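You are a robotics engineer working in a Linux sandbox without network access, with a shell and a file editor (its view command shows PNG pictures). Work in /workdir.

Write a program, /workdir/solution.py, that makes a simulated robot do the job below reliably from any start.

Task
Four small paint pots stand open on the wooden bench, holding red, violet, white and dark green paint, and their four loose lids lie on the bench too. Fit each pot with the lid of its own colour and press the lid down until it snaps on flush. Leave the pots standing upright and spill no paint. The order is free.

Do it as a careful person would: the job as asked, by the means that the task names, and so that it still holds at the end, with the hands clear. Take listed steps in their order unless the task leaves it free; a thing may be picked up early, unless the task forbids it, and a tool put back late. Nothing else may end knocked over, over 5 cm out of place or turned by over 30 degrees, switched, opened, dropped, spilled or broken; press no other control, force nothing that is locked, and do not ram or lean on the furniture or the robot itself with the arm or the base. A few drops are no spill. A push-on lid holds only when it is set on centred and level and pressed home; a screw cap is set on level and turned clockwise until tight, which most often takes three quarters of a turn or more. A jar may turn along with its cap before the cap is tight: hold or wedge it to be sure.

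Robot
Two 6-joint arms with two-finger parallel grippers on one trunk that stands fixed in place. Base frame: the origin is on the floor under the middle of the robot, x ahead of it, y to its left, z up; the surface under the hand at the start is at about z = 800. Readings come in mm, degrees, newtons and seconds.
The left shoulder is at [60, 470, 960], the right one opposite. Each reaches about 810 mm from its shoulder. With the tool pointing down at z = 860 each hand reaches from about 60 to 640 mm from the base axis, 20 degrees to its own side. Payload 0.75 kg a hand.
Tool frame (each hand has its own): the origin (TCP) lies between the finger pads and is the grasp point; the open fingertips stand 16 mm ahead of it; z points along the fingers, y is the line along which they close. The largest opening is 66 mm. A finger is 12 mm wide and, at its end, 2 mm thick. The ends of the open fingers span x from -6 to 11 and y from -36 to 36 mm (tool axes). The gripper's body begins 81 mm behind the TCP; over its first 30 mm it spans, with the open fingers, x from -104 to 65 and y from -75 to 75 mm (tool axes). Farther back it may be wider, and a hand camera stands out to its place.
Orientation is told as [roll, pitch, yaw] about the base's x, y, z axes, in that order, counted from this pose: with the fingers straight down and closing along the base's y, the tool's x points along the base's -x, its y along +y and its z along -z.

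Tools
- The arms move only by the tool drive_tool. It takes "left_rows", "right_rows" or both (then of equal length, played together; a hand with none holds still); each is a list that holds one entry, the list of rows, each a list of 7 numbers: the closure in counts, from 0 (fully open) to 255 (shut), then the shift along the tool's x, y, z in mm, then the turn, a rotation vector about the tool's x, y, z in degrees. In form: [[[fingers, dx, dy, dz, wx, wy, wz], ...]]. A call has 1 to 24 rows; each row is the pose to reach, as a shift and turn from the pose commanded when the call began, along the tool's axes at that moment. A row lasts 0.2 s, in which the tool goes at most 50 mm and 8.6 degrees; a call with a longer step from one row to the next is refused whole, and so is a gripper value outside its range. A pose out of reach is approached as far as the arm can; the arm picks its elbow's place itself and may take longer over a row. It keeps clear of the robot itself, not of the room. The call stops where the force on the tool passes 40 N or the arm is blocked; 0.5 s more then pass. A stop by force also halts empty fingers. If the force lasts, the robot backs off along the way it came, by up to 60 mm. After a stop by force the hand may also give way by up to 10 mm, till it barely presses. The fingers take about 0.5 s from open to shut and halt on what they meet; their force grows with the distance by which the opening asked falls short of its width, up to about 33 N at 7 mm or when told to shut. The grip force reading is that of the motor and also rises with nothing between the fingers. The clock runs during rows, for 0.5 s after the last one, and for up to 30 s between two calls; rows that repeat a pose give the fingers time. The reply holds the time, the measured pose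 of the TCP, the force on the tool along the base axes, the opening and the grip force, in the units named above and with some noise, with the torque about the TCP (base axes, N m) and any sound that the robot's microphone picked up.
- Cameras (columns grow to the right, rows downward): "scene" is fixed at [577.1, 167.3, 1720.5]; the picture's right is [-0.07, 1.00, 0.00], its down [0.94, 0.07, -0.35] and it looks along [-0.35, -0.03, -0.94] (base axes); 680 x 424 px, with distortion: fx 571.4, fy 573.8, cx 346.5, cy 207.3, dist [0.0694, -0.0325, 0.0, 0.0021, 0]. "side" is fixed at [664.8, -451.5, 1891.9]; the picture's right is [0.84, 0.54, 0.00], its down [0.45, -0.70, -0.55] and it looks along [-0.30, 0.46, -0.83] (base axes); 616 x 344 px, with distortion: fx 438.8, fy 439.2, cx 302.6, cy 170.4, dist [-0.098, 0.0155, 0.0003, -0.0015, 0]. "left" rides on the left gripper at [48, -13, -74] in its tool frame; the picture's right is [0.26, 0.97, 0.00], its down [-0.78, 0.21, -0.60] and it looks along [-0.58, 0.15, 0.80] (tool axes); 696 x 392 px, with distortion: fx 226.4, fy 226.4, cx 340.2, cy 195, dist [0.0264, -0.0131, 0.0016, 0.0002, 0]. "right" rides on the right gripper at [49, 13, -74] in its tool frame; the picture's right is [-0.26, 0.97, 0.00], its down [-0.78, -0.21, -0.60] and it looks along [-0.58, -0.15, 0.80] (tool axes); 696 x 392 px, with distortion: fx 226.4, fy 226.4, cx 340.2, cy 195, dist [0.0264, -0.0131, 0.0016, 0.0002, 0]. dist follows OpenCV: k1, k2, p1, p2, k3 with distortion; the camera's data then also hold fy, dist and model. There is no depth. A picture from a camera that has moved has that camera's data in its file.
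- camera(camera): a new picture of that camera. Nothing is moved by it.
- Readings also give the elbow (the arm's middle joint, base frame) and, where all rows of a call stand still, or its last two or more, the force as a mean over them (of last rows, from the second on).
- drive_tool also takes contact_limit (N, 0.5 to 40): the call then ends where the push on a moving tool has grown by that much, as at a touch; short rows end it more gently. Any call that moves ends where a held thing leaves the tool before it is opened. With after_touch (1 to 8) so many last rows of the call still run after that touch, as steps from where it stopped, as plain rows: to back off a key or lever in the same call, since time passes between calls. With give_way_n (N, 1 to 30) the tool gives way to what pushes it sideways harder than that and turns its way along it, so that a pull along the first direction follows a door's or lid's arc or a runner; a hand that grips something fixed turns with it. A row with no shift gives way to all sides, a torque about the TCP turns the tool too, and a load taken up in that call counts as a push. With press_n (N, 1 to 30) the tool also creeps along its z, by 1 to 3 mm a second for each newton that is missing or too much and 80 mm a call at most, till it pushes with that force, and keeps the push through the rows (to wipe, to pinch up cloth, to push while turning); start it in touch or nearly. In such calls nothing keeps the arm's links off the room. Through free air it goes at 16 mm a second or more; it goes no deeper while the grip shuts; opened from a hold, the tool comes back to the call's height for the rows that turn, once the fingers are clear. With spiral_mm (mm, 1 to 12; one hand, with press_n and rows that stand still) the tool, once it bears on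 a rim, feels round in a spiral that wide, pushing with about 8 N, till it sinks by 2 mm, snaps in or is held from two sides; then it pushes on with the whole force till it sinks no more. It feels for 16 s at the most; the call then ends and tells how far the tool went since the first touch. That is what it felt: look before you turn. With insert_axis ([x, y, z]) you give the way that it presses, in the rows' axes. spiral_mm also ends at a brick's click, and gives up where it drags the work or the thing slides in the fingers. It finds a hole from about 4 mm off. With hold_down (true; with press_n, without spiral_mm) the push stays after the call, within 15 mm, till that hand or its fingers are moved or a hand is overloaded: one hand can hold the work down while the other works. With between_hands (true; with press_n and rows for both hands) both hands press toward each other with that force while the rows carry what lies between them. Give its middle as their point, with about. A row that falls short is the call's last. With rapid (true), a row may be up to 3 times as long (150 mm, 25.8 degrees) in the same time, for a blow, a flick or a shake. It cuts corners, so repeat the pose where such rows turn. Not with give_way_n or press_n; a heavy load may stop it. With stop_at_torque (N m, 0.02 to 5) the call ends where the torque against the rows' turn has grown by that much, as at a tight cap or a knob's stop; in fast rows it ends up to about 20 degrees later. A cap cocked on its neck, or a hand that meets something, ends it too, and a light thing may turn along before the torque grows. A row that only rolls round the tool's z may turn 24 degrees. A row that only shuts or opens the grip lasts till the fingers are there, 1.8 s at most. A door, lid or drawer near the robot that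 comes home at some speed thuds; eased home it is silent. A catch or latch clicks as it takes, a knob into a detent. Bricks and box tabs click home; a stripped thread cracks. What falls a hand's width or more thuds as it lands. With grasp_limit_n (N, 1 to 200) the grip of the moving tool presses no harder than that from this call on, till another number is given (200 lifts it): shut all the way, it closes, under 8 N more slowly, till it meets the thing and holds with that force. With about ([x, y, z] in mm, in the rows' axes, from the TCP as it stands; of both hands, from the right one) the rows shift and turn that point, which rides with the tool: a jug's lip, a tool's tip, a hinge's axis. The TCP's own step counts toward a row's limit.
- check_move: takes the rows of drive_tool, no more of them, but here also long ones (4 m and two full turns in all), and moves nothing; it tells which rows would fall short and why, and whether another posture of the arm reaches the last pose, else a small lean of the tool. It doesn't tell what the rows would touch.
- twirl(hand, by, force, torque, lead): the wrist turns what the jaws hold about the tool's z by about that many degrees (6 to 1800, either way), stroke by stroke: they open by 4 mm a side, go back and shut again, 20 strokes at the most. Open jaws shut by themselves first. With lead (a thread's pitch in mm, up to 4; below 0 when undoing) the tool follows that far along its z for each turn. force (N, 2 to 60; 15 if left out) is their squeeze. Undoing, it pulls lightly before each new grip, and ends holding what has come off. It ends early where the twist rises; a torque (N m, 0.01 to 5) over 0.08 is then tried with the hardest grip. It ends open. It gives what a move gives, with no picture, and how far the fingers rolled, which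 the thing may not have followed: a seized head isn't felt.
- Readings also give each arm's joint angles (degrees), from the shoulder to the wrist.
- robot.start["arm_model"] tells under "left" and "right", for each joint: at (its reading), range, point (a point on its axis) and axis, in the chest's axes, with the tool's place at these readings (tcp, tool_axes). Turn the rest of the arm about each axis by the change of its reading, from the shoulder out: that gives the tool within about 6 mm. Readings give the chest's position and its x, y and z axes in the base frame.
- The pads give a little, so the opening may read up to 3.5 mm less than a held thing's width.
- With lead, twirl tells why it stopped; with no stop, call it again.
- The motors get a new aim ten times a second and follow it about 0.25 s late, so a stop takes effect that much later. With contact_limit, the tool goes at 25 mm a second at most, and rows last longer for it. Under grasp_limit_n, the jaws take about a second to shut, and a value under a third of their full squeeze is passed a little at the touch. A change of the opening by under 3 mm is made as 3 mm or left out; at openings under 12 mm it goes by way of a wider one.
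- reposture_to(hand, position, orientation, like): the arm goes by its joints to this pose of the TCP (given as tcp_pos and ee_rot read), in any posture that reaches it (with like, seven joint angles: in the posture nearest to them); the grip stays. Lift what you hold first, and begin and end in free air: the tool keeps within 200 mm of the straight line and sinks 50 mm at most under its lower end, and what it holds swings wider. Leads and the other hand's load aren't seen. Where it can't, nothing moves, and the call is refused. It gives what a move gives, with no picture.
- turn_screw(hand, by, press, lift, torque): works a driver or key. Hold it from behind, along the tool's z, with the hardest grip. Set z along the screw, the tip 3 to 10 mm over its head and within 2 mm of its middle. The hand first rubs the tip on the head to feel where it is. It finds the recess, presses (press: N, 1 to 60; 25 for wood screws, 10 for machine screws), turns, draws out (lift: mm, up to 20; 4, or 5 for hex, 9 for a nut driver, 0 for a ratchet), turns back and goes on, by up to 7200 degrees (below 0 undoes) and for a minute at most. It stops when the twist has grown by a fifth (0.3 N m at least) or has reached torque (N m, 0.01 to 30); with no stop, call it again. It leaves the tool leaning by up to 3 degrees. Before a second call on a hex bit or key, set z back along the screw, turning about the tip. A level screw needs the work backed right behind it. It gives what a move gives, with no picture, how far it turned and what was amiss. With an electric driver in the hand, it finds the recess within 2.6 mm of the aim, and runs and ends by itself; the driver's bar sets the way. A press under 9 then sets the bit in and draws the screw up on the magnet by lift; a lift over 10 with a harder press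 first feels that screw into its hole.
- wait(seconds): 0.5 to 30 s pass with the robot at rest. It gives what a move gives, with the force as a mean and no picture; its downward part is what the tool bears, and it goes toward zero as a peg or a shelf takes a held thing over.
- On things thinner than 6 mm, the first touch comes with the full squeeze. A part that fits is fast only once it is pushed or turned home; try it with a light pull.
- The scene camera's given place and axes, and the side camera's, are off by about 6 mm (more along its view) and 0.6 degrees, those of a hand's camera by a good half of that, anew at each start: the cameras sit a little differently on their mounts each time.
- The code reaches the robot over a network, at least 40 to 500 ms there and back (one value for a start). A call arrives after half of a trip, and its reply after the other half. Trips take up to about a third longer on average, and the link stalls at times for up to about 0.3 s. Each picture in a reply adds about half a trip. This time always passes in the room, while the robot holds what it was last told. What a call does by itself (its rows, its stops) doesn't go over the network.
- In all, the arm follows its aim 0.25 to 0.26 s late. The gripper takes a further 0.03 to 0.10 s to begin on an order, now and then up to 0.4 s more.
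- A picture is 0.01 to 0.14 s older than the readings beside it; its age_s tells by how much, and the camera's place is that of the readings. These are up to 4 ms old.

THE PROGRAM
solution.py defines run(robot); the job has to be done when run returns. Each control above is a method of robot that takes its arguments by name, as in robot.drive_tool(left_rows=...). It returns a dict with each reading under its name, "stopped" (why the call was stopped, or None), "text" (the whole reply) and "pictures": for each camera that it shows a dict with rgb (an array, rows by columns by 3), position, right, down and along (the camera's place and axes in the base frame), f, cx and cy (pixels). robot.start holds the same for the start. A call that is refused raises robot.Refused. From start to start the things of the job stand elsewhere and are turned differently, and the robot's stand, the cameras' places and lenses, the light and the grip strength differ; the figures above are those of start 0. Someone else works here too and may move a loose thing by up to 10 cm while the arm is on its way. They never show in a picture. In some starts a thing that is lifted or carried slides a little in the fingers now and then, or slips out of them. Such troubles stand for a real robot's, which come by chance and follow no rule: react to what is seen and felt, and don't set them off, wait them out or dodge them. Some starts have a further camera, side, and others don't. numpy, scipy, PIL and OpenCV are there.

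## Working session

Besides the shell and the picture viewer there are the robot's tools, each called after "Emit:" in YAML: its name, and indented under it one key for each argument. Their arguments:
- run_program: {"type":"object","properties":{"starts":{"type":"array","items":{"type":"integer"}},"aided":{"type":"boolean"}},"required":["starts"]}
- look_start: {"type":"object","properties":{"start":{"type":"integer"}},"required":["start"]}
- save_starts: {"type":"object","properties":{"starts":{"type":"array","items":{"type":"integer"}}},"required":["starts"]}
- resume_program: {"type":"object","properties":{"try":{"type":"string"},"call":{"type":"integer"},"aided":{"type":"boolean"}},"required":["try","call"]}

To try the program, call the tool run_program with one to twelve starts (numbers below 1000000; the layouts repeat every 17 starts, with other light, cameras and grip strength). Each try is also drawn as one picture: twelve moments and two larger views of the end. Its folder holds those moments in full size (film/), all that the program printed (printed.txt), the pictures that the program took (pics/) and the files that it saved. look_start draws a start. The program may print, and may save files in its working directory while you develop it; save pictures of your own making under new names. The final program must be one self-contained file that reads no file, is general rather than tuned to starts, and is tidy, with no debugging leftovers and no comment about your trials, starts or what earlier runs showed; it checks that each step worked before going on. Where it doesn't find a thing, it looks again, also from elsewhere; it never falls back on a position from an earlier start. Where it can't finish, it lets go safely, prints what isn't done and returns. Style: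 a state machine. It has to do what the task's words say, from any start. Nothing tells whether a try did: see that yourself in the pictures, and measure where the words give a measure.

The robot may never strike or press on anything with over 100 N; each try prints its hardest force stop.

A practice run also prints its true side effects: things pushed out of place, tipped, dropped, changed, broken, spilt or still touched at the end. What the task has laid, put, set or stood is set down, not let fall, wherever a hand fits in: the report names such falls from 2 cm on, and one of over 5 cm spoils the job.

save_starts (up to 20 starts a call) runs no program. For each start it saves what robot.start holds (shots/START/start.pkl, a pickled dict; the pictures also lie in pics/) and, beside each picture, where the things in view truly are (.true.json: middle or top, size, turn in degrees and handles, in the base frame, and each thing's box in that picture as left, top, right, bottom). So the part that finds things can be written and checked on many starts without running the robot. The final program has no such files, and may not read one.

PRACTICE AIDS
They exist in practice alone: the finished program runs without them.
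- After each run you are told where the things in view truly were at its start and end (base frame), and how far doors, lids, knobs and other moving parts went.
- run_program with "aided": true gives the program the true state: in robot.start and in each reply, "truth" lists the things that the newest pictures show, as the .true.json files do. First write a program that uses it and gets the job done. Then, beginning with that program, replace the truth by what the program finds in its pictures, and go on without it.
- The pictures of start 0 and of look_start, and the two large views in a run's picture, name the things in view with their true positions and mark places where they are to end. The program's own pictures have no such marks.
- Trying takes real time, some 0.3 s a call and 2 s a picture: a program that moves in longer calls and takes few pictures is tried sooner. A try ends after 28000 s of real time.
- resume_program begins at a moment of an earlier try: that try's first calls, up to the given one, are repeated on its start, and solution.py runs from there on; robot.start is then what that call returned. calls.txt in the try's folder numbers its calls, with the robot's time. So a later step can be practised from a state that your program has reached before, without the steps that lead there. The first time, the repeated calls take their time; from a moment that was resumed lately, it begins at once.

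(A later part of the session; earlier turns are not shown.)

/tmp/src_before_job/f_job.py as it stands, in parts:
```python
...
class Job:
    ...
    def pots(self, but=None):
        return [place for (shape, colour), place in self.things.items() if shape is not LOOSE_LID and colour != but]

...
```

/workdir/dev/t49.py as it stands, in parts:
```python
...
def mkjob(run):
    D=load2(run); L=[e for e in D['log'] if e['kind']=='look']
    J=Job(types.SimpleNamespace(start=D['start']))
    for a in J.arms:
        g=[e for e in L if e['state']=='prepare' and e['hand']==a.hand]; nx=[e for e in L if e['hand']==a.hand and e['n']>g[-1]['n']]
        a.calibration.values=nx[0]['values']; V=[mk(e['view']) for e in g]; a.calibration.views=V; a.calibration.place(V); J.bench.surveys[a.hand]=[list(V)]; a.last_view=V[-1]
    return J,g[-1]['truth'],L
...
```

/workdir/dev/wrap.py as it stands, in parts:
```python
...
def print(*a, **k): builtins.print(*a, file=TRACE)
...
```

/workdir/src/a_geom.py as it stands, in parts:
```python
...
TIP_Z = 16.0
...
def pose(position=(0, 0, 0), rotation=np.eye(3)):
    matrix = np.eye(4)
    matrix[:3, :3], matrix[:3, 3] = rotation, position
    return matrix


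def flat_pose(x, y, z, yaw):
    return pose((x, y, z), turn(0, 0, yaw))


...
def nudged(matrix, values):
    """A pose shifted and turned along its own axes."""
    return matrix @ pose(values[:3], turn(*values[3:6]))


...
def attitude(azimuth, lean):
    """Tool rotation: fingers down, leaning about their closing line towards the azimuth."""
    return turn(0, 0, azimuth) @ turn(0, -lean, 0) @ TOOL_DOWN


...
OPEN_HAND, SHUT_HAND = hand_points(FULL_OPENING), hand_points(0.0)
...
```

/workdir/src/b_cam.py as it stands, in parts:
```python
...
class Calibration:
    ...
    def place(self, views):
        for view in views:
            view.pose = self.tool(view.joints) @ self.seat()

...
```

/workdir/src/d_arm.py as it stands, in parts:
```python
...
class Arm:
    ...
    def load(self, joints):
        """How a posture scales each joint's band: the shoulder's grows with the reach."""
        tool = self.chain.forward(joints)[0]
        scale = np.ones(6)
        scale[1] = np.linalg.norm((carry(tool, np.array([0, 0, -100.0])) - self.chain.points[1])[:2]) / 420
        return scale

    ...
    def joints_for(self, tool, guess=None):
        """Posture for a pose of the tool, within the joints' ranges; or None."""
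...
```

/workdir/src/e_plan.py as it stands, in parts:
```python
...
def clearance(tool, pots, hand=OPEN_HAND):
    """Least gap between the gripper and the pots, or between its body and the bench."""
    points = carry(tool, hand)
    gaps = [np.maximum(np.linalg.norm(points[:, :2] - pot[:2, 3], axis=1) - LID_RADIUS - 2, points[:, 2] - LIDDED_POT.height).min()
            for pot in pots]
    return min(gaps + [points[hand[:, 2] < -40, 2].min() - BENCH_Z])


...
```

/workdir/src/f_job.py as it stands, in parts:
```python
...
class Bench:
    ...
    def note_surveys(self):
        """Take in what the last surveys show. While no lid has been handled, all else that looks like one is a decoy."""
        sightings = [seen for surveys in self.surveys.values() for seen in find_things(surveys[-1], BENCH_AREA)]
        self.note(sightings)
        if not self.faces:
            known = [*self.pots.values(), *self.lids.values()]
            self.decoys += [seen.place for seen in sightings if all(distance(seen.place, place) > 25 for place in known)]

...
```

```bash
cd /workdir; sed -n 171,402p runs/034_start2/trace.txt | cut -c1-215
```

```text
[541] choose violet left (8, 0.4, '') 
[541] find_pot red left (42, 8.2, '') 
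    measure [468.62 327.52 859.21] gap [ 0.62  0.52 -0.39 -0.   -0.    3.49]
[551] find_lid red left (42, 8.2, '') 
[558] grasp red left (42, 8.2, '') c4.2 q[ 66.  31. 106. -65.  44. 115.]
    look 562  w65.5 [] 
    measure [370.13  98.09 806.68] gap [ 0.13  1.09 -0.32 -0.03  0.03 -0.82]
      share 0.9
    bear 0 F[-5.4 13.6  4.4] moved [-1.32 -0.51  5.17] dq [ 0.25 -0.74  0.22  0.17  0.35  0.01]
    look 567 lid-goal [ 1.74 -0.48 -0.95 -0.02  0.02 -0.84] grip [ 3.1  0.9 -1.8  0.  -0.1  0.1] w52.5 [0.74, 0.77] 
      STOP 572 stopped in row 7 (left hand): the force on the tool passed its limit at 40 N (the readings are from after the stop); the commanded pose is now the measured one
      STOP 573 stopped in row 8 (left hand): the force on the tool passed its limit at 40 N (the readings are from after the stop); the commanded pose is now the measured one
      STOP 574 stopped in row 10 (left hand): the force on the tool passed its limit at 40 N (the readings are from after the stop); the commanded pose is now the measured one
bring: the arm is blocked
[574] recover red left (42, 8.2, '') 
[574] put_down red left (42, 8.2, '') 
     bare (array([360., 350.]), np.float64(7.8)) left 0
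    bear 0 F[-7.2  6.1 -0.8] moved [3.38 1.23 3.37] dq [-0.17 -0.54  0.12 -0.8  -0.14  0.47]
[579] choose red left (42, 8.2, '') 
[579] find_pot red left (0, 0.0, '') 
    measure [469.24 327.42 859.68] gap [ 1.24 -0.58  0.08 -0.   -0.   -1.52]
[588] find_lid red left (0, 0.0, '') 
[594] grasp red left (0, 0.0, '') c0.0 q[ 22.  13. 125.  -2.  43.  23.]
    look 598  w65.5 [] 
    recognise [0.27, 0.26, 0.26, 0.64] [-1.02  2.06  0.83  0.46  0.29 -0.28]
    measure [365.07 350.75 807.14] gap [ 0.07  0.75  0.14 -0.04  0.02 -0.23]
      share 0.98
    bear 0 F[-6.4  2.   4.3] moved [2.03 0.69 4.26] dq [-0.17 -0.77  0.04 -0.19  0.01 -0.41]
    look 603 lid-goal [ 0.78  2.25  0.43 -0.26 -0.1  -0.35] grip [-2.   0.6  0.3 -0.5 -0.1  0.3] w52.7 [0.62, 0.66] 
[604] bring red left (0, 0.0, '') 
    look 607 lid-goal [21.76  1.52 25.08 -0.32  0.1  -0.38] grip [-2.1  0.6  0.3 -1.1 -0.   0.2] w52.7 [0.64, 0.64] 
    measure [469.18 327.48 859.78] gap [-0.06  0.06  0.1   0.    0.   -0.08]
[607] set_on red left (0, 0.0, '') c0.0 q[20. 23. 95. -2. 63. 19.]
    look 618 lid-goal [ 2.2  -0.08 10.2  -0.3  -1.14 -0.25] grip [-2.1  0.6  0.2 -1.2 -0.   0.2] w52.7 [0.68, 0.68] T [2. 0.] z 870.0 tilt 1 dyaw 0.0 pot [466.0, 331.0, 830.0] 0
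    line_up 12 calls [ 0.11  0.64  0.    0.03 -0.11 -0.16] gap 7.4
    bear 0 F[ 6.2 -2.2  6.1] moved [ 1.36 -0.27  6.12] dq [ 0.07 -0.78 -0.04 -0.25  0.02  0.19]
    look 625 lid-goal [ 0.3   0.89  4.06  0.17 -0.27 -0.29] grip [-2.1  0.6  0.2 -1.3 -0.   0.2] w52.5 [0.66, 0.66] T [0. 1.] z 864.0 tilt 1 dyaw 0.0 pot [466.0, 331.0, 830.0] 0
[625] press red left (0, 0.0, '') 
    bear 8 F[-7.2  2.6  6. ] moved [0.1 0.  0.1] dq [ 0.01 -0.05  0.07 -0.04 -0.12 -0.16]
    look 628 lid-goal [ 0.46  0.63  3.98  0.06 -0.18 -0.66] grip [-2.1  0.6  0.2 -1.3  0.1  0.1] w52.7 [0.66, 0.66] T [0. 1.] z 864.0 tilt 1 dyaw 0.0 pot [466.0, 331.0, 830.0] 0
    bear 14 F[-11.    3.7   7.9] moved [ 0.3 -0.1 -0. ] dq [ 0.    0.04 -0.07 -0.01  0.01 -0.3 ]
    look 631 lid-goal [ 0.64  0.58  4.02  0.09 -0.05 -0.65] grip [-2.1  0.6  0.3 -1.3  0.2  0.2] w52.7 [0.66, 0.66] T [0. 0.] z 864.0 tilt 1 dyaw 0.0 pot [466.0, 331.0, 830.0] 0
    bear 20 F[-1.9  1.  11.8] moved [ 0.21 -0.29 -0.69] dq [-0.01  0.09  0.    0.1  -0.13 -0.15]
    look 634 lid-goal [ 0.39  0.43  3.62 -0.2   0.02 -0.26] grip [-2.   0.6  0.7 -1.5  0.2  0.3] w52.7 [0.65, 0.65] T [0. 0.] z 864.0 tilt 0 dyaw -1.0 pot [466.0, 331.0, 830.0] 1
[635] bring red left (0, 0.0, '') 
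    look 639 lid-goal [21.96 -0.16 27.9  -0.02 -0.1  -0.17] grip [-2.   0.7  0.5 -1.7  0.1  0.2] w52.7 [0.64, 0.64] 
    measure [469.29 327.48 859.78] gap [0.05 0.07 0.1  0.   0.   0.05]
[639] set_on red left (0, 0.0, '') c0.0 q[20. 23. 95. -4. 63. 20.]
    look 653 lid-goal [ 2.23 -0.45 13.53  0.05 -1.21 -0.3 ] grip [-2.   0.7  0.5 -1.6  0.4  0.3] w52.7 [0.69, 0.69] T [2. 0.] z 874.0 tilt 2 dyaw -1.0 pot [466.0, 331.0, 830.0] 0
    line_up 11 calls [ 0.3   0.27  0.    0.5   0.02 -0.3 ] gap 9.9
    bear 0 F[-2.8  0.9  2. ] moved [1.58 0.16 6.26] dq [ 0.01 -0.81 -0.03 -0.25  0.   -0.07]
    look 656 lid-goal [ 1.2   0.82  4.1   0.57 -0.17 -0.42] grip [-2.   0.7  0.6 -1.7  0.4  0.3] w52.7 [0.67, 0.67] T [1. 1.] z 864.0 tilt 1 dyaw 0.0 pot [466.0, 331.0, 830.0] 0
[656] press red left (0, 0.0, '') 
    bear 8 F[-1.   0.4  8.9] moved [ 0.09 -0.3  -0.1 ] dq [ 0.05 -0.02  0.05 -0.04 -0.13 -0.02]
    look 659 lid-goal [ 1.41  0.7   4.31  0.56  0.07 -0.52] grip [-2.   0.6  0.7 -1.8  0.8  0.3] w52.7 [0.67, 0.67] T [1. 1.] z 864.0 tilt 1 dyaw 0.0 pot [466.0, 331.0, 830.0] 1
    bear 14 F[ 2.7 -0.7 11.5] moved [ 0.09 -0.69 -0.09] dq [ 0.11 -0.05  0.1  -0.08 -0.24  0.07]
    look 662 lid-goal [ 1.31  0.26  4.17  0.42  0.09 -0.46] grip [-2.   0.7  0.7 -1.8  0.8  0.3] w52.7 [0.68, 0.68] T [1. 1.] z 864.0 tilt 1 dyaw -1.0 pot [466.0, 330.0, 830.0] 1
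    bear 20 F[-2.8  1.3 11.6] moved [ 0.09 -0.39 -0.49] dq [ 0.07 -0.03  0.16 -0.08 -0.32  0.04]
    look 665 lid-goal [ 1.37  0.69  4.03 -0.07  0.01 -0.45] grip [-1.9  0.7  0.8 -2.4  0.8  0.3] w52.7 [0.68, 0.68] T [1. 0.] z 864.0 tilt 1 dyaw -1.0 pot [466.0, 331.0, 830.0] 1
[666] bring red left (0, 0.0, '') 
    look 670 lid-goal [20.85 -0.93 27.56  0.01 -0.15 -0.13] grip [-1.9  0.7  0.8 -2.4  0.6  0.3] w52.7 [0.65, 0.65] 
    measure [469.36 327.32 859.85] gap [ 0.06 -0.16  0.07  0.    0.   -0.21]
[670] set_on red left (0, 0.0, '') c0.0 q[21. 23. 96. -5. 63. 21.]
    look 682 lid-goal [ 1.92  0.22 11.74 -0.33 -1.09 -0.31] grip [-1.9  0.7  0.8 -2.4  1.   0.3] w52.7 [0.72, 0.72] T [2. 0.] z 872.0 tilt 1 dyaw 0.0 pot [466.0, 331.0, 830.0] 0
    line_up 12 calls [ 0.66  0.77  0.    0.09  0.03 -0.32] gap 9.0
    bear 0 F[-0.8  0.2  4.4] moved [ 1.53 -0.09  5.76] dq [ 0.01 -0.76 -0.   -0.18 -0.08  0.02]
    look 688 lid-goal [ 1.2   1.04  3.76  0.51 -0.21 -0.38] grip [-1.9  0.7  0.7 -2.1  0.9  0.4] w52.7 [0.69, 0.69] T [1. 1.] z 864.0 tilt 1 dyaw 0.0 pot [466.0, 331.0, 830.0] 1
[688] press red left (0, 0.0, '') 
    bear 8 F[-8.8  2.3  5.8] moved [ 0.2 -0.2 -0. ] dq [ 0.02  0.04 -0.07  0.    0.03  0.01]
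    look 691 lid-goal [ 1.35  0.79  3.89  0.25  0.12 -0.35] grip [-1.9  0.7  0.9 -2.4  1.2  0.4] w52.7 [0.69, 0.69] T [1. 1.] z 864.0 tilt 1 dyaw 0.0 pot [466.0, 331.0, 830.0] 1
    bear 14 F[-10.6   4.6   7.3] moved [ 0.29 -0.5  -0.1 ] dq [ 0.05  0.09 -0.12  0.    0.05  0.14]
    look 694 lid-goal [ 1.5   0.52  3.92  0.16  0.23 -0.37] grip [-1.9  0.7  0.9 -2.5  1.3  0.3] w52.7 [0.69, 0.69] T [1. 1.] z 864.0 tilt 1 dyaw -1.0 pot [466.0, 330.0, 830.0] 1
    bear 20 F[-2.7  0.4 11.4] moved [ 0.43  0.11 -0.48] dq [-0.13  0.12 -0.1   0.25  0.   -0.15]
    look 697 lid-goal [ 1.64  1.08  3.58 -0.24  0.03 -0.45] grip [-1.9  0.7  1.1 -2.8  1.1  0.3] w52.7 [0.68, 0.68] T [1. 1.] z 864.0 tilt 1 dyaw -1.0 pot [466.0, 331.0, 830.0] 1
    bear 26 F[ 4.7 -0.7 13.8] moved [ 0.31  0.71 -0.89] dq [-0.09  0.03  0.15 -0.05 -0.28 -0.04]
    look 700 lid-goal [ 1.5   1.83  3.49 -0.59  0.07 -0.14] grip [-1.9  0.8  1.4 -3.2  1.2  0.6] w52.7 [0.7, 0.7] T [1. 1.] z 864.0 tilt 0 dyaw -1.0 pot [466.0, 331.0, 830.0] 0
[701] bring red left (0, 0.0, '') 
    look 706 lid-goal [22.98 -0.86 28.74  0.14 -0.46 -0.44] grip [-1.9  0.8  1.4 -3.3  1.1  0.6] w52.7 [0.68, 0.68] 
    measure [469.38 328.51 859.9 ] gap [0.02 1.19 0.05 0.   0.   0.02]
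[706] set_on red left (0, 0.0, '') c0.0 q[21. 23. 96. -6. 62. 22.]
    line_up 10 calls [ 0.66  0.57  0.    0.42 -0.76 -0.27] gap 8.0
    bear 0 F[-1.8  0.2  4. ] moved [2.16 0.04 5.57] dq [ 0.02 -0.6  -0.2  -0.31  0.06  0.08]
    look 722 lid-goal [ 1.83  1.07  4.06  0.64  0.39 -0.25] grip [-1.8  0.8  1.5 -3.3  2.4  0.6] w52.7 [0.71, 0.71] T [2. 1.] z 864.0 tilt 1 dyaw -1.0 pot [466.0, 332.0, 830.0] 1
[722] press red left (0, 0.0, '') 
    bear 8 F[ 0.5 -0.5  9.2] moved [ 0.38 -0.2  -0.01] dq [ 0.08 -0.02  0.04 -0.19 -0.17  0.09]
    look 725 lid-goal [ 1.97  0.82  4.02  0.72  0.26 -0.34] grip [-1.8  0.8  1.5 -3.4  2.4  0.7] w52.7 [0.71, 0.71] T [2. 1.] z 864.0 tilt 1 dyaw -1.0 pot [466.0, 332.0, 830.0] 0
    bear 14 F[-3.   0.9  9.8] moved [ 0.29 -1.2   0.01] dq [ 0.1   0.04 -0.08  0.07 -0.09  0.08]
    look 728 lid-goal [ 2.17 -0.1   3.85  0.36  0.43 -0.46] grip [-1.8  0.7  1.6 -3.5  2.5  0.6] w52.7 [0.7, 0.7] T [2. 0.] z 864.0 tilt 1 dyaw 0.0 pot [466.0, 332.0, 830.0] 1
    bear 20 F[-8.   2.   9.9] moved [ 0.39 -0.5  -0.1 ] dq [ 0.06  0.03 -0.03 -0.04 -0.11 -0.11]
    look 731 lid-goal [ 2.24  0.46  3.89  0.2   0.63 -0.46] grip [-1.8  0.8  1.7 -3.8  2.6  0.7] w52.7 [0.71, 0.71] T [2. 0.] z 864.0 tilt 1 dyaw -1.0 pot [466.0, 332.0, 830.0] 0
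    bear 26 F[-3.8  0.6 13.4] moved [ 0.3  0.2 -1.2] dq [-0.05  0.21 -0.08  0.04 -0.02  0.13]
    look 734 lid-goal [ 2.36  0.96  3.16 -0.42  1.37  0.2 ] grip [-1.7  0.8  2.1 -4.5  3.2  0.9] w52.5 [0.73, 0.73] T [2. 1.] z 863.0 tilt 1 dyaw -1.0 pot [466.0, 332.0, 830.0] 0
[735] bring red left (0, 0.0, '') 
    look 740 lid-goal [ -0.76 -21.19  28.27   0.27  -0.08  -0.2 ] grip [-1.7  0.8  2.2 -4.8  3.2  0.8] w52.5 [0.67, 0.67] 
    measure [469.92 330.04 859.89] gap [ 0.54  1.53 -0.01  0.    0.    1.16]
[740] set_on red left (0, 0.0, '') c0.0 q[ 19.  19. 102.   0.  55. -74.]
    look 751 lid-goal [ 1.89 -0.31 11.77 -0.56 -0.99 -0.14] grip [-1.7  0.8  2.1 -4.8  3.   0.9] w52.5 [0.66, 0.66] T [2. 0.] z 872.0 tilt 2 dyaw 0.0 pot [466.0, 334.0, 830.0] 0
    line_up 8 calls [ 0.27  0.24  0.   -0.21  0.03 -0.14] gap 8.2
    bear 0 F[-1.1  1.2  8.8] moved [2.97 0.6  9.58] dq [ 0.   -1.17 -0.18 -0.55  0.08  0.27]
    look 754 lid-goal [ 1.8   1.3   7.78  0.35 -0.71 -0.19] grip [-1.7  0.8  2.2 -4.7  3.2  0.9] w52.5 [0.66, 0.66] T [2. 2.] z 868.0 tilt 1 dyaw 0.0 pot [466.0, 333.0, 830.0] 0
[754] bring red left (0, 0.0, '') 
    look 759 lid-goal [  0.57 -22.07  29.32   0.26  -0.21   0.04] grip [-1.7  0.8  2.2 -4.7  3.4  0.9] w52.5 [0.65, 0.65] 
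    measure [470.22 329.92 859.87] gap [ 0.31 -0.12 -0.03 -0.    0.    0.15]
[759] set_on red left (0, 0.0, '') c0.0 q[ 19.  19. 102.   0.  55. -73.]
    look 771 lid-goal [ 1.87 -0.03 10.98 -0.86 -1.33  0.06] grip [-1.7  0.9  2.1 -4.8  3.   0.9] w52.5 [0.66, 0.66] T [2. 0.] z 871.0 tilt 2 dyaw 1.0 pot [466.0, 333.0, 830.0] 0
    line_up 9 calls [ 0.4   0.46  0.   -0.54 -0.4   0.06] gap 7.4
    bear 0 F[-3.9  1.  10.1] moved [ 2.46 -0.64 10.13] dq [ 0.01 -1.24 -0.18 -0.09  0.14  0.04]
    look 774 lid-goal [ 1.78  0.01  8.05 -0.68 -0.75  0.05] grip [-1.7  0.8  2.2 -5.   3.   0.9] w52.5 [0.64, 0.64] T [2. 1.] z 868.0 tilt 2 dyaw 1.0 pot [466.0, 333.0, 830.0] 0
[774] bring red left (0, 0.0, '') 
    look 779 lid-goal [  0.11 -21.27  29.48   0.2   -0.18  -0.02] grip [-1.8  0.8  2.2 -4.9  3.1  0.9] w52.5 [0.66, 0.66] 
    measure [470.21 329.87 859.87] gap [-0.02 -0.05  0.    0.   -0.    0.05]
[779] set_on red left (0, 0.0, '') c0.0 q[ 19.  19. 102.  -0.  54. -72.]
    look 787 lid-goal [ 1.83 -0.52 11.01 -0.34 -1.28 -0.05] grip [-1.8  0.8  2.2 -4.9  3.3  0.9] w52.5 [0.65, 0.65] T [1. 0.] z 871.0 tilt 2 dyaw 0.0 pot [467.0, 333.0, 830.0] 0
    line_up 5 calls [ 0.35 -0.02  0.   -0.02 -0.35 -0.05] gap 7.4
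    bear 0 F[-12.1   3.7   8.2] moved [ 2.66 -0.65 10.26] dq [ 0.01 -1.27 -0.15 -0.12  0.04  0.07]
    look 790 lid-goal [ 1.87 -0.52  8.26 -0.16 -0.87 -0.14] grip [-1.7  0.8  2.1 -5.   3.2  0.8] w52.5 [0.64, 0.64] T [1. 0.] z 868.0 tilt 2 dyaw 0.0 pot [467.0, 333.0, 830.0] 0
[790] bring red left (0, 0.0, '') 
    look 795 lid-goal [  0.13 -22.12  28.72   0.08  -0.18   0.02] grip [-1.8  0.8  2.2 -4.9  3.3  0.9] w52.5 [0.66, 0.66] 
    measure [470.43 329.74 859.89] gap [ 0.23 -0.13  0.02  0.   -0.   -0.15]
[795] set_on red left (0, 0.0, '') c0.0 q[ 19.  19. 102.   0.  54. -73.]
set_on: the red lid does not go on
[795] recover red left (0, 0.0, '') 
[795] put_down red left (0, 0.0, '') 
     bare (array([385., 300.]), np.float64(3.0)) left 8
    bear 0 F[-7.   4.3 10. ] moved [2.56 1.39 7.69] dq [-0.2  -1.13 -0.08 -0.41  0.58 -0.33]
[800] choose red left (0, 0.0, '') 
[800] find_pot red left (8, 0.5, '') 
    measure [470.04 329.85 859.67] gap [ 1.04 -0.15  0.07 -0.   -0.   -0.26]
[809] find_lid red left (8, 0.5, '') 
[815] grasp red left (8, 0.5, '') c0.0 q[ 30.  15. 121.  -8.  37.  36.]
    look 819  w65.7 [] 
    recognise [0.66, 0.23, 0.28, 0.32] [ 0.2  -0.06  0.05 -0.61  0.44  0.18]
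    measure [388.38 301.91 807.09] gap [ 0.38 -0.09  0.09 -0.05  0.12  0.22]
      share 0.93
    bear 0 F[-6.6  2.2  5. ] moved [1.59 0.52 4.66] dq [-0.07 -0.79  0.12 -0.38  0.01 -0.14]
    look 824 lid-goal [ 0.68  1.54 -0.01 -0.03 -0.72  0.3 ] grip [-1.7  0.7 -0.6 -0.2 -0.7  0.2] w52.5 [0.54, 0.63] 
[825] bring red left (8, 0.5, '') 
    look 828 lid-goal [17.47 -0.85 26.21  0.16  0.45 -0.13] grip [-1.7  0.6 -0.5 -0.1 -0.3  0.1] w52.5 [0.63, 0.63] 
    measure [469.98 330.03 859.69] gap [-0.06  0.18  0.02  0.    0.   -0.71]
[828] set_on red left (8, 0.5, '') c0.0 q[ 20.  19. 102.  -5.  53.  23.]
    look 835 lid-goal [ 1.63 -0.77 10.7  -0.8  -0.97  0.27] grip [-1.7  0.6 -0.5 -0.3 -0.4  0.2] w52.5 [0.65, 0.65] T [1. 0.] z 871.0 tilt 1 dyaw 1.0 pot [467.0, 333.0, 830.0] 0
    line_up 4 calls [ 0.22 -0.25  0.   -0.47 -0.08  0.28] gap 7.1
    bear 0 F[ 2.3 -1.7  0.3] moved [ 0.59 -0.04  3.09] dq [-0.04 -0.43  0.03  0.05 -0.03 -0.11]
    look 838 lid-goal [-0.47  0.28  0.97 -0.06  0.35  0.38] grip [-1.7  0.6 -0.5 -0.  -0.3  0.3] w52.5 [0.65, 0.65] T [0. 0.] z 861.0 tilt 1 dyaw 1.0 pot [466.0, 333.0, 830.0] 0
[838] press red left (8, 0.5, '') 
    bear 8 F[-1.9  0.   5.6] moved [ 0.1  0.3 -0.2] dq [-0.04  0.02  0.02  0.   -0.04 -0.04]
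    look 841 lid-goal [-0.39  0.55  0.88  0.13  0.09  0.36] grip [-1.7  0.6 -0.5  0.2 -0.5  0.2] w52.5 [0.64, 0.64] T [0. 1.] z 861.0 tilt 0 dyaw 1.0 pot [466.0, 333.0, 830.0] 0
    bear 14 F[-4.5  2.8  6.1] moved [-0.18  0.31 -0.29] dq [-0.09  0.01  0.04  0.17 -0.   -0.19]
    look 844 lid-goal [-0.68  0.26  1.05  0.19  0.    0.53] grip [-1.7  0.6 -0.4  0.4 -0.7  0.4] w52.5 [0.66, 0.66] T [0. 0.] z 861.0 tilt 0 dyaw 1.0 pot [466.0, 333.0, 830.0] 0
       heard: snap
    bear 20 F[ 2.3 -0.2 11.8] moved [-0.5   0.29 -1.42] dq [-0.02  0.21 -0.04  0.02  0.15 -0.03]
[846] release red left (8, 0.5, '') 
[848] check red left (8, 0.5, '') 
    look 850  w65.5 [] T [0. 0.] z 860.0 tilt 0 dyaw 1.0 pot [466.0, 333.0, 830.0] 0
    recognise [0.68, 0.33, 0.29, 0.28] [-0.6  -0.04  0.22  0.6   0.49  0.7 ]
The red lid sits flush on its pot.
[850] choose red left (8, 0.5, '') 
[851] find_pot white right (42, 8.2, '') 
    measure [450.11 -82.45 860.03] gap [ 0.11 -0.45  0.43  0.   -0.   -4.51]
[860] find_lid white right (42, 8.2, '') 
[866] grasp white right (42, 8.2, '') c4.6 q[ 63.  26. 116. -69.  39. 123.]
    look 870  w65.5 [] 
    measure [ 368.59 -140.47  806.58] gap [-0.41  0.53 -0.42 -0.03 -0.21 -0.14]
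      share 0.93
    bear 0 F[-4.8 -6.3  4.3] moved [0.02 2.75 4.95] dq [ 0.13 -0.61 -0.15  0.25 -0.02 -0.29]
    look 875 lid-goal [ 0.22  3.5  -0.55  0.23 -0.24 -0.1 ] grip [ 0.   0.4 -0.8  0.3 -0.  -0.2] w52.7 [0.7, 0.7] 
    reach right 4 calls [ 0.57 -1.33 -1.52 -0.04 -0.06 -0.13] [ 37.  54.  52. -13. 104. -20.]
    bear 0 F[1.3 2.  0.2] moved [-0.44  0.38 -0.01] dq [ 0.02  0.35 -0.56  0.08  0.59 -0.2 ]
   STAND white [ 450.13 -233.2   825.1 ] bearing 61 tilt 75
[887] choose white right (42, 8.2, '') 
[887] search white right (42, 8.2, '') 
     seen lid10/vio[453, 76]0.85 lid10/red[469, 329]0.72 pot3/whi[449, -84]0.63 lid10/dar[408, -294]0.88 pot3/whi[450, -83]0.80 lid10/vio[452, 78]0.61 lid3/whi[463, -212]0.86
     pots {'red': [469, 329], 'vio': [453, 76], 'whi': [450, -83], 'dar': [408, -294]} lids {'whi': [463, -212, 807]}
   FELL white [464.0, -211.0, 804.0] tilt 180 found True
[918] choose white left (42, 8.2, '') 
[919] find_pot white right (0, 1.7, '') 
    measure [450.07 -82.51 860.06] gap [ 0.07  0.49  0.46  0.   -0.    3.47]
[925] find_lid white right (0, 1.7, '') 
[932] grasp white right (0, 1.7, '') c1.5 q[32. 36. 85.  0. 59. 66.]
    look 936  w65.7 [] 
    recognise [0.13, 0.18, 0.19, 0.11] None
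    measure [ 463.58 -212.05  806.6 ] gap [ 0.58 -0.05 -0.4   0.07  0.   -1.46]
      share 0.96
      UNDERSIDE
    bear 0 F[-12.6  -9.7   3.2] moved [ 1.14 -0.25  4.53] dq [-0.02 -0.38 -0.3  -0.21  0.56 -0.13]
    look 941 lid-goal [ 2.77  0.97  0.03  0.05  0.06 -1.33] grip [0. 0. 0. 0. 0. 0.] w52.7 [] 
[942] turn_over white right (0, 1.7, '') 
    look 947  w65.5 [] 
    recognise [0.49, 0.18, 0.19, 0.17] [-0.14  5.17 -0.49 -1.39  0.63  5.35]
    reach left 3 calls [ 0.19 -0.5   0.79 -0.28 -0.08  0.08] [ 41.  19. 125. 129.  68.  28.]
    look 952  w65.5 [] 
    recognise [0.48, 0.21, 0.15, 0.17] [-0.73 -2.67  0.92  0.68 -0.18 -1.85]
    reach left 1 calls [ 0.43 -0.48  0.53 -0.35  0.33  0.28] [ 42.  20. 121. 128.  65.  30.]
    look 955  w65.5 [] 
    recognise [0.48, 0.2, 0.21, 0.19] [-0.42 -0.42 -0.36  5.23  0.06 -0.83]
    reach left 4 calls [-0.96  0.82  2.89 -0.03 -0.24 -0.32] [ 43.  19. 118. 122.  58.  36.]
    reach right 1 calls [ 0.35  0.42  0.1  -0.   -0.18  0.11] [ 39.  21. 119. 121.  66. -53.]
    look 965 lid-goal [-129.48  229.17  183.91  -51.94   87.41   93.84] grip [ 2.3 -0.2 -0.2  1.2  1.   0. ] w52.5 [0.5, 0.54] 
[965] put_down white left (0, 1.7, '') 
     bare (array([335.,   0.]), np.float64(0.2)) right 8
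    bear 0 F[-5.4  9.7  2.3] moved [-0.86 -0.31  5.52] dq [ 0.06 -0.57 -0.03  0.09  0.51 -0.1 ]
[971] choose white left (0, 1.7, '') 
[973] find_pot white right (8, 0.4, '') 
    measure [450.31 -82.12 859.96] gap [ 0.31 -0.12  0.36 -0.   -0.    3.05]
[983] find_lid white right (8, 0.4, '') 
[989] grasp white right (8, 0.4, '') c0.0 q[60. 42. 73. -2. 57. 21.]
    look 993  w65.7 [] 
    recognise [0.26, 0.48, 0.18, 0.19] [ 0.23 -0.54 -0.06  3.96  2.05  4.45]
    reach right 4 calls [-0.19  0.49  2.84  0.14 -0.2  -0.56] [59. 40. 76.  3. 53. 12.]
    look 1001 lid-goal [ 1.85 -0.38 -1.19  3.53  0.9   4.57] grip [ 0.2 -0.4 -3.5 -1.1 -0.1  0.2] w52.5 [0.1, 0.4] 
[1002] bring white right (8, 0.4, '') 
    look 1005 lid-goal [16.07  5.69 24.26  1.47 -7.61 -1.02] grip [ 0.  -0.3 -3.5 -1.8 -8.2 -0.7] w52.5 [0.37, 0.41] 
    measure [450.1  -82.   860.06] gap [-0.21  0.12  0.1  -0.    0.    0.02]
[1005] set_on white right (8, 0.4, '') c0.0 q[46. 39. 66. -3. 67. 33.]
    look 1014 lid-goal [ 0.57  0.19 10.54 -0.91  3.59 -0.78] grip [-0.3 -0.4 -3.6 -1.7 -3.8 -1.5] w52.5 [0.55, 0.56] T [0. 1.] z 871.0 tilt 6 dyaw -2.0 pot [451.0, -81.0, 830.0] 0
    line_up 6 calls [-0.25 -0.6   0.   -1.42  4.11 -0.79] gap 6.9
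    bear 0 F[15.5 15.5  6.1] moved [0.3  0.26 2.38] dq [-0.02 -0.4   0.28  0.05 -0.3   0.06]
    look 1017 lid-goal [-0.58 -0.82  1.14  0.92 -2.53 -1.5 ] grip [ -0.6  -0.5  -3.1  -1.5 -10.9  -2.1] w52.5 [0.48, 0.57] T [0. 0.] z 861.0 tilt 1 dyaw -2.0 pot [451.0, -81.0, 830.0] 0
[1017] press white right (8, 0.4, '') 
       heard: snap
    bear 8 F[0.2 0.6 8.8] moved [ 0.3  -0.39 -1.1 ] dq [-0.08 -0.22  0.62  0.08 -0.68 -0.02]
[1019] release white right (8, 0.4, '') 
[1021] check white right (8, 0.4, '') 
    look 1023  w65.9 [] T [0. 0.] z 860.0 tilt 0 dyaw -3.0 pot [451.0, -81.0, 830.0] 0
    recognise [0.2, 0.59, 0.17, 0.12] [-0.96 -1.23  1.19  5.49  0.43 -0.4 ]
    recognise [0.14, 0.63, 0.17, 0.17] [-1.38  0.09  1.94  1.4   0.56 -1.24]
    recognise [0.14, 0.61, 0.21, 0.16] [-0.23 -1.09 -0.63  7.62 -0.17 -0.86]
    recognise [0.16, 0.58, 0.19, 0.11] [-1.09 -1.32  1.53  5.69  1.05 -0.35]
[1032] choose white right (8, 0.4, '') 
[1032] finish None right (8, 0.4, '') 
Not sure: the white lid was not seen flush.
calls 1033 real 3397 {('relay', 'dark green'): 0, ('pick', 'dark green'): 2, 'search': 7, ('relay', 'violet'): 0, ('pick', 'violet'): 2, ('relay', 'red'): 0, ('pick', 'red'): 3, 'setback': 2, ('relay', 'white'): 0, 
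```

```bash
cd /workdir; cat dev/lib.py | head -60; cat > dev/t64.py <<'E'
import sys,pickle,numpy as np
for run in sys.argv[1:]:
    d=pickle.load(open(f'runs/{run}/log2.pkl','rb')); last={}
    print('==',run)
    for e in d['log']:
        if e['kind']=='stand': print(e['n'],'STAND',e['colour'],e['tilt'])
        if e['kind']=='look':
            for k,t in e['truth'].items():
                if 'paint pot' in k:
                    c=np.array(t['centre'][:2]); 
                    if k in last and (np.linalg.norm(c-last[k][0])>2.5 or abs((t['yaw']-last[k][1]+45)%90-45)>4): print('  ',e['n'],e['state'],e['colour'],k,last[k],c,t['yaw'])
                    last[k]=(c,t['yaw'])
E
python3 dev/t64.py 034_start2 034_start5 034_start8 034_start12
```

```text
import glob,pickle,sys,time
exec(''.join(open(f).read() for f in sorted(glob.glob('/workdir/src/*.py'))))
np.set_printoptions(precision=2,suppress=True,linewidth=200)
def rpy2R(r): return Rotation.from_euler('xyz',r,degrees=True).as_matrix()@TOOL_DOWN
def mkviews(run,h):
    L=pickle.load(open(f'/workdir/runs/{run}/log.pkl','rb')); st=L['start']; ch=Chain(st,h)
    seat=inverse(ch.tool)@View(st['pictures'][h]).pose
    cal=Calibration(ch,seat); V=[]
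    for tag,c,r in L['shots']:
        if c!=h: continue
        v=View(r['pictures'][h]); v.tag=tag; v.read=r['read']; v.truth=r.get('truth')
        v.joints,v.miss=ch.approach(v.pose@inverse(seat),np.array(r['read'][h+'_joint angles'])[ch.MOVING])
        w=r['read'][h+'_gripper_width']
        v.free=1-v.hidden_by([carry(inverse(seat),finger_points(s,w)) for s in (1,-1)],8)
        V.append(v)
    return cal,V,L
def calviews(run,h,k=1):
    cal,V,L=mkviews(run,h); cal.values=pickle.load(open(f'/workdir/runs/{run}/cal.pkl','rb'))[h][k]
    for v in V:
        v.pose=cal.tool(v.joints)@cal.seat()
        v.free=1-v.hidden_by([carry(inverse(cal.seat()),finger_points(s,v.read[h+'_gripper_width'])) for s in (1,-1)],5)
    return cal,V,L
def draw(v,T,r,sc=3,n=130,col=(0,255,255)):
    c=v.project(T[:3,3]); o=np.rint(c).astype(int)-n//2
    im=cv2.warpAffine(v.rgb,np.array([[sc,0,-o[0]*sc],[0,sc,-o[1]*sc]],float),(n*sc,n*sc),flags=cv2.INTER_CUBIC)
    for p in (v.project(carry(T,outline(r,48)[0]))-o)*sc: cv2.circle(im,tuple(np.rint(p*16).astype(int)),12,col,-1,cv2.LINE_AA,4)
    return im
def grid(ims,cols,out='/tmp/c.png'):
    ims=list(ims)+[ims[0]*0]*(-len(ims)%cols)
    cv2.imwrite(out,np.vstack([np.hstack(ims[i:i+cols]) for i in range(0,len(ims),cols)])[...,::-1])
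import json,os
def mk(d):
    v=View.__new__(View); v.__dict__=dict(d); v.grey=v.rgb.astype(np.float32).mean(2); return v
def load2(run):
    D=pickle.load(open(f'/workdir/runs/{run}/log2.pkl','rb'))
    cams=[int(l.split()[0]) for l in open(f'/workdir/runs/{run}/calls.txt') if l.split()[-1]=='camera']
    pics=[p for p in sorted(glob.glob(f'/workdir/runs/{run}/pics/*.png'),key=lambda p:int(os.path.basename(p).split('_')[0])) if '/000_' not in p]
    D['pics']=dict(zip(cams,pics)); return D
== 034_start2
101 STAND dark green 65
362 STAND violet 75
887 STAND white 75
   890 search white dark green paint pot (array([ 423., -260.]), -4.0) [ 409. -293.] 26.0
== 034_start5
98 STAND dark green 75
328 STAND white 90
550 STAND red 75
806 STAND violet 75
   810 search violet red paint pot (array([368., 249.]), -29.0) [389. 229.] -8.0
== 034_start8
98 STAND dark green 90
276 STAND white 75
   407 find_pot white dark green paint pot (array([ 435., -213.]), -116.0) [ 437. -219.] -113.0
493 STAND red 90
725 STAND violet 90
== 034_start12
97 STAND white 65
447 STAND dark green 75
690 STAND red 75
899 STAND violet 75
```

```bash
cd /workdir; sed -n '120,152p;300,345p' runs/034_start5/trace.txt | cut -c1-260
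```

```text
[456] find_pot white right (8, 0.4, '') 
    measure [466.62 -91.52 860.18] gap [-0.38 -0.52  0.58  0.   -0.    2.38]
[465] find_lid white right (8, 0.4, '') 
[471] grasp white right (8, 0.4, '') c0.0 q[62. 37. 83. -1. 55. 14.]
    look 475  w65.5 [] 
    recognise [0.24, 0.5, 0.2, 0.15] [-2.22 -1.86  2.98  2.87  3.45  4.44]
    reach right 1 calls [-0.29  0.65  0.69  0.16 -0.01 -0.  ] [60. 36. 84.  6. 53.  4.]
    look 480 lid-goal [-1.53 -0.01  3.12  4.54  4.66  3.67] grip [ 1.1  0.1 -0.6  1.8 -0.6 -0.7] w52.5 [0.38, 0.39] 
[481] bring white right (8, 0.4, '') 
    look 484 lid-goal [ 5.57 18.79 24.96  2.99 -0.37 -0.36] grip [ 3.2 -0.5 -3.9  2.1 -3.7 -1.1] w52.3 [0.45, 0.45] 
    measure [466.74 -91.66 860.28] gap [ 0.13 -0.14  0.1  -0.   -0.   -0.6 ]
[484] set_on white right (8, 0.4, '') c0.0 q[ 42.  41.  64.   4.  71. -35.]
      STOP 485 stopped in row 6 (right hand): the held thing left the tool; the commanded pose is now the measured one
set_on: the lid has slipped out of the fingers
[485] recover white right (8, 0.4, '') 
[486] choose white right (8, 0.4, '') 
[486] search white right (8, 0.4, '') 
     seen pot3/vio[461, 79]0.87 pot3/red[376, 249]0.85 lid3/vio[377, 169]0.86 pot3/whi[468, -92]0.59 lid3/whi[513, -45]0.71 lid3/red[376, 49]0.68 pot3/whi[480, -4]0.45 lid10/dar[446, -186]0.91 pot3/whi[467, -93]0.70 pot3/vio[460, 79]0.69 lid3/whi[513, -44]0.54
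     pots {'red': [376, 249], 'vio': [461, 79], 'whi': [467, -93], 'dar': [446, -186]} lids {'red': [376, 49, 807], 'vio': [377, 169, 807], 'whi': [513, -45, 807]}
   FELL white [507.0, -44.0, 804.0] tilt 180 found True
[517] choose white left (8, 0.4, '') 
[517] find_pot red left (42, 7.5, '') 
    measure [375.94 248.39 859.71] gap [-0.06 -0.61  0.11 -0.    0.    6.28]
[526] find_lid red left (42, 7.5, '') 
[532] grasp red left (42, 7.5, '') c3.7 q[ 68.  37.  94. -58.  48. 108.]
    look 536  w65.9 [] 
    measure [368.95  49.44 807.15] gap [-7.05  0.44  0.15  0.02 -0.13 -1.14]
      share 0.71
    bear 0 F[-4.3  1.8  4.9] moved [-0.87 -2.42  6.44] dq [ 0.26 -0.64 -0.17  0.18  0.39 -0.36]
    bear 0 F[-3.3 -3.2  8.7] moved [-0.47 -3.62 10.33] dq [ 0.27 -1.13 -0.03 -0.11  0.25 -0.22]
    look 542 lid-goal [ 5.15 -2.3  -1.63  0.38 -0.28 -2.57] grip [11.9  1.8 -3.7  0.3  0.2 -1. ] w50.6 [0.35, 0.67] 
    reach left 2 calls [ 0.15  0.32  1.12 -0.17 -0.06 -0.04] [20. 37. 82. 21. 87. 37.]
    bear 0 F[1.7 0.4 5.9] moved [ 0.53 -0.09  5.  ] dq [-0.01 -0.55 -0.14 -0.02  0.42  0.32]
The violet lid sits flush on its pot.
[961] choose violet left (8, 0.4, '') 
[961] drag white left (8, 0.4, '') 
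[961] search white left (8, 0.4, '') 
     seen lid10/vio[459, 80]0.86 lid10/red[396, 227]0.78 lid3/whi[513, -46]0.64 pot3/whi[468, -93]0.44 lid10/dar[446, -186]0.91 pot3/whi[467, -91]0.63 lid10/vio[458, 81]0.47
     pots {'red': [396, 227], 'vio': [459, 80], 'whi': [467, -91], 'dar': [446, -186]} lids {'whi': [513, -46, 807]}
   FELL white [507.0, -44.0, 804.0] tilt 180 found True
[992] choose white right (8, 0.4, '') 
[992] drag white right (8, 0.4, '') 
[992] search white right (8, 0.4, '') 
     seen lid10/vio[459, 80]0.87 lid10/red[396, 227]0.79 pot3/whi[468, -92]0.60 lid3/whi[513, -46]0.72 pot3/whi[481, -4]0.47 lid10/dar[446, -186]0.91 lid10/vio[458, 81]0.65 pot3/whi[467, -93]0.70 lid3/whi[512, -44]0.53
     pots {'red': [396, 227], 'vio': [459, 80], 'whi': [467, -93], 'dar': [446, -186]} lids {'whi': [513, -46, 807]}
   FELL white [507.0, -44.0, 804.0] tilt 180 found True
[1023] choose white left (8, 0.4, '') 
[1023] drag white left (8, 0.4, '') 
[1023] search white left (8, 0.4, '') 
     seen lid10/vio[459, 80]0.87 lid10/red[396, 228]0.71 lid3/whi[513, -45]0.68 pot3/whi[469, -91]0.43 lid10/dar[446, -185]0.78 pot3/whi[467, -92]0.71 lid10/vio[459, 80]0.46 lid3/whi[513, -45]0.56
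     pots {'red': [396, 228], 'vio': [459, 80], 'whi': [467, -92], 'dar': [446, -185]} lids {'whi': [513, -45, 807]}
   FELL white [507.0, -44.0, 804.0] tilt 180 found True
[1066] choose white right (8, 0.4, '') 
[1066] drag white right (8, 0.4, '') 
[1066] search white right (8, 0.4, '') 
     seen lid10/vio[459, 80]0.85 lid10/red[396, 227]0.78 pot3/whi[467, -92]0.45 lid3/whi[513, -46]0.64 lid10/dar[446, -186]0.91 pot3/whi[468, -91]0.62 lid10/vio[458, 81]0.46
     pots {'red': [396, 227], 'vio': [459, 80], 'whi': [468, -91], 'dar': [446, -186]} lids {'whi': [513, -46, 807]}
   FELL white [507.0, -44.0, 804.0] tilt 180 found True
[1097] choose white left (8, 0.4, '') 
[1097] search None left (8, 0.4, '') 
     seen lid10/vio[459, 80]0.87 lid10/red[396, 228]0.80 pot3/whi[468, -92]0.60 lid3/whi[513, -46]0.71 pot3/whi[481, -5]0.46 lid10/dar[446, -186]0.91 lid10/vio[458, 81]0.65 pot3/whi[466, -92]0.71 lid3/whi[513, -44]0.53
     pots {'red': [396, 228], 'vio': [459, 80], 'whi': [466, -92], 'dar': [446, -186]} lids {'whi': [513, -46, 807]}
   FELL white [507.0, -44.0, 804.0] tilt 180 found True
[1128] choose None right (8, 0.4, '') 
[1128] search None right (8, 0.4, '') 
     seen lid10/vio[459, 80]0.87 lid10/red[396, 228]0.71 lid3/whi[513, -46]0.67 pot3/whi[469, -92]0.45 lid10/dar[446, -186]0.78 pot3/whi[467, -92]0.71 lid10/vio[459, 80]0.48 lid3/whi[513, -45]0.57
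     pots {'red': [396, 228], 'vio': [459, 80], 'whi': [467, -92], 'dar': [446, -186]} lids {'whi': [513, -46, 807]}
   FELL white [507.0, -44.0, 804.0] tilt 180 found True
[1171] choose None left (8, 0.4, '') 
[1171] search None left (8, 0.4, '') 
     seen lid10/vio[459, 80]0.85 lid10/red[396, 228]0.78 pot3/whi[468, -93]0.44 lid3/whi[513, -46]0.64 lid10/dar[446, -186]0.91 pot3/whi[467, -91]0.63 lid10/vio[458, 81]0.46
     pots {'red': [396, 228], 'vio': [459, 80], 'whi': [467, -91], 'dar': [446, -186]} lids {'whi': [513, -46, 807]}
   FELL white [507.0, -44.0, 804.0] tilt 180 found True
[1202] choose None right (8, 0.4, '') 
[1202] finish None right (8, 0.4, '') 
Not done: the white pot is not closed.
calls 1203 real 3939 {('relay', 'dark green'): 0, ('pick', 'dark green'): 2, 'search': 18, 'setback': 3, ('relay', 'white'): 0, ('pick', 'white'): 2, ('relay', 'red'): 0, ('pick', 'red'): 2, ('relay', 'violet'): 0, ('pick', 'violet'): 3}
```

```bash
cd /workdir; ls runs/034_start5 runs/034_start5/film; cat dev/t57.py dev/t49.py; cat dev/t61.py | head -40
```

```text
runs/034_start5:
calls.txt
film
film.png
log2.pkl
pics
printed.txt
solution.py
trace.txt

runs/034_start5/film:
00_0s.png
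01_51s.png
02_127s.png
03_211s.png
04_351s.png
05_552s.png
06_902s.png
07_1114s.png
08_1386s.png
09_1716s.png
10_2130s.png
11_2504s.png
from t49 import *
for run in sys.argv[1:]:
    J,T,L=mkjob(run); J.align_hands(); J.bench.note_surveys()
    print(run,[(k,v['centre'],v['size'],v['yaw']) for k,v in T.items() if 'brush' in k and v['centre'][0]<520])
    for c in COLOURS:
        t=time.time(); w=J.bench.way_out(c,J.arms); print('  ',c,J.bench.lids[c][:2,3],w and (w[0].hand,w[2][:2,3]),round(time.time()-t,1))
from lib import *
import types
# rebuild a job from a run's survey; test alignment, plans and relay spots offline
def mkjob(run):
    D=load2(run); L=[e for e in D['log'] if e['kind']=='look']
    J=Job(types.SimpleNamespace(start=D['start']))
    for a in J.arms:
        g=[e for e in L if e['state']=='prepare' and e['hand']==a.hand]; nx=[e for e in L if e['hand']==a.hand and e['n']>g[-1]['n']]
        a.calibration.values=nx[0]['values']; V=[mk(e['view']) for e in g]; a.calibration.views=V; a.calibration.place(V); J.bench.surveys[a.hand]=[list(V)]; a.last_view=V[-1]
    return J,g[-1]['truth'],L
if __name__=='__main__':
  for run in sys.argv[1:]:
    J,T,L=mkjob(run); t=time.time(); J.align_hands(); t1=time.time()-t
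    l,r=(find_things(J.bench.views[h],BENCH_AREA) for h in HANDS)
    print(run,J.arms[0].calibration.shift,f'{t1:.1f}s',[round(distance(a.place,b.place)) for a in l for b in r if distance(a.place,b.place)<45])
    J.bench.note_surveys()
    t=time.time(); P=[min(J.plans(c),key=lambda p:p.cost) for c in COLOURS]; print('   ',[(p.colour[:3],p.arm.hand[0],p.lean,round(float(p.cost),1),p.relay) for p in P],f'{time.time()-t:.1f}s')
    for p in P:
        if p.relay:
            t=time.time(); o=J.onward_plan(p.colour); old=J.bench.lids.pop(p.colour); s=J.bench.bare_station(p.arm,planned_grip(p.lean),MIDDLE,o); J.bench.lids[p.colour]=s.lid; J.count['relay',p.colour]+=1
            q=min(J.plans(p.colour),key=lambda p:p.cost); print('      relay',p.colour,s.lid[:2,3],round(s.cost,1),'->',q.arm.hand,q.lean,round(q.cost,1),q.relay,f'{time.time()-t:.1f}s'); J.bench.lids[p.colour]=old
from t60 import *
def unique(run,lo,hi,h):
    D=load2(run); L=[e for e in D['log'] if e['kind']=='look' and e['state']=='search' and lo<e['n']<hi and e['hand']==h]
    out=[]
    for e in L:
        if all(np.linalg.norm(e['view']['pose'][:3,3]-o['view']['pose'][:3,3])>12 for o in out): out.append(e)
    return [mk(e['view']) for e in out]
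def solid(views,grid):
    hits,cover=np.zeros(grid.shape[:2]),np.zeros(grid.shape[:2])
    for view in views:
        wood=bench_colour(view)
        if wood is None: continue
        odd=(np.linalg.norm(tint(cv2.GaussianBlur(view.rgb.astype(np.float32),(0,0),0.8))-tint(wood),axis=2)>WOOD_TINT).astype(np.uint8)
        odd=cv2.morphologyEx(odd,cv2.MORPH_CLOSE,np.ones((5,5),np.uint8))
        px=view.project(grid); seen=sample(view.free,px)*np.minimum(view.focus[0]/np.linalg.norm(view.pose[:3,3]-grid,axis=2),1)**2
        hits+=seen*sample(odd.astype(np.float32),px); cover+=seen
    return hits/(cover+0.1)
CASES=(('033_start5',(405,233,827),695,900),('033_start12',(481,103,827),150,330),('032_start124',(453,-138,823),143,260))
if __name__=='__main__':
  ims=[]
  for run,p,lo,hi in CASES:
    for h in HANDS:
        V=unique(run,lo,hi,h); print(run,h,len(V))
        for z in (815,827,840):
            s=solid(V,level_grid(around(flat_pose(*p,0),100),z,1.0))
            im=cv2.applyColorMap(np.clip((s-0.6)*640,0,255).astype(np.uint8),cv2.COLORMAP_VIRIDIS)[::-1,::-1,::-1].copy(); cv2.circle(im,(100,100),2,(255,0,0),-1); cv2.putText(im,f'{h} {z}',(5,15),0,0.5,(255,255,255)); ims.append(im)
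  grid(ims,6)
```

View /workdir/runs/034_start5/film/11_2504s.png

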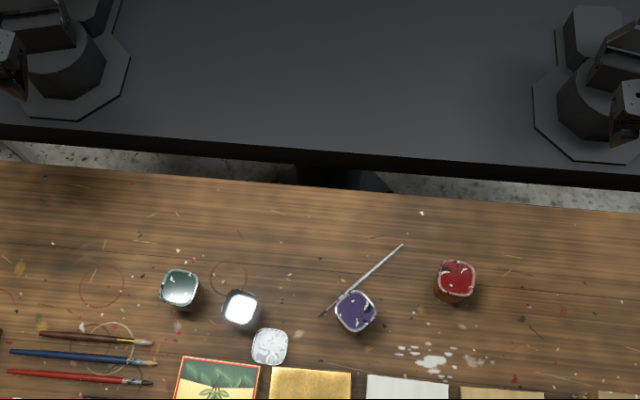

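```bash
cd /workdir/dev; cat > t65.py <<'E'
from t49 import *
J,T,L=mkjob('034_start5')
for a in J.arms: a.calibration.shift=[e for e in L if e['hand']==a.hand][-1]['shift']; a.calibration.values=[e for e in L if e['hand']==a.hand][-1]['values']; a.calibration.place(a.calibration.views)
J.bench.note_surveys()
J.bench.pots['red']=flat_pose(396,228,859.6,0)
lid=flat_pose(513,-46,807,0); pots=list(J.bench.pots.values())
print({c:p[:2,3] for c,p in J.bench.pots.items()})
for a in J.arms:
  for off in ((0,0),(-12,12),(-17,0),(0,17)):
    res=[]
    for az,lean in product(range(0,360,15),(0,12,24,36,48,60)):
        t=nudged(pose(lid[:3,3]+[*off,0],attitude(az,lean)),[0,0,-TIP_Z,0,0,0]); q=a.joints_for(t); gap=clearance(t,pots,SHUT_HAND)
        if q is not None and gap>0: res.append((az,lean,round(gap),int(q[2]),int(q[3]),int(q[4]),int(q[5])))
    print(a.hand,off,sorted(res,key=lambda r:-r[3])[:8])
E
python3 t65.py
```

```text
{'red': array([396., 228.]), 'violet': array([460.,  79.]), 'white': array([467., -91.]), 'dark green': array([ 446., -185.])}
left (0, 0) [(345, 48, 0, 57, -53, 40, 77), (330, 36, 7, 53, -22, 40, 35)]
left (-12, 12) [(0, 48, 2, 48, -52, 56, 86), (330, 24, 11, 41, -10, 58, 25)]
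left (-17, 0) [(315, 36, 2, 62, -7, 31, 10), (345, 48, 3, 61, -55, 40, 80), (345, 36, 2, 48, -31, 50, 57), (315, 24, 6, 40, -3, 56, 6), (300, 24, 3, 39, 5, 57, -14)]
left (0, 17) [(330, 36, 0, 60, -22, 36, 36), (330, 24, 6, 38, -10, 59, 23)]
right (0, 0) [(345, 48, 0, 58, -53, 62, 101), (105, 48, 1, 52, 53, 68, -95), (105, 36, 0, 47, 38, 69, -83), (345, 24, 1, 42, -22, 71, 74), (105, 24, 1, 38, 24, 75, -72)]
right (-12, 12) [(0, 48, 2, 72, -59, 47, 99), (0, 36, 1, 65, -38, 51, 78), (0, 24, 2, 53, -20, 61, 62), (345, 24, 9, 41, -22, 72, 75)]
right (-17, 0) [(345, 48, 3, 62, -54, 62, 104), (345, 36, 2, 57, -38, 63, 90), (345, 12, 2, 36, -10, 79, 67)]
right (0, 17) [(0, 24, 5, 47, -19, 64, 60)]
```

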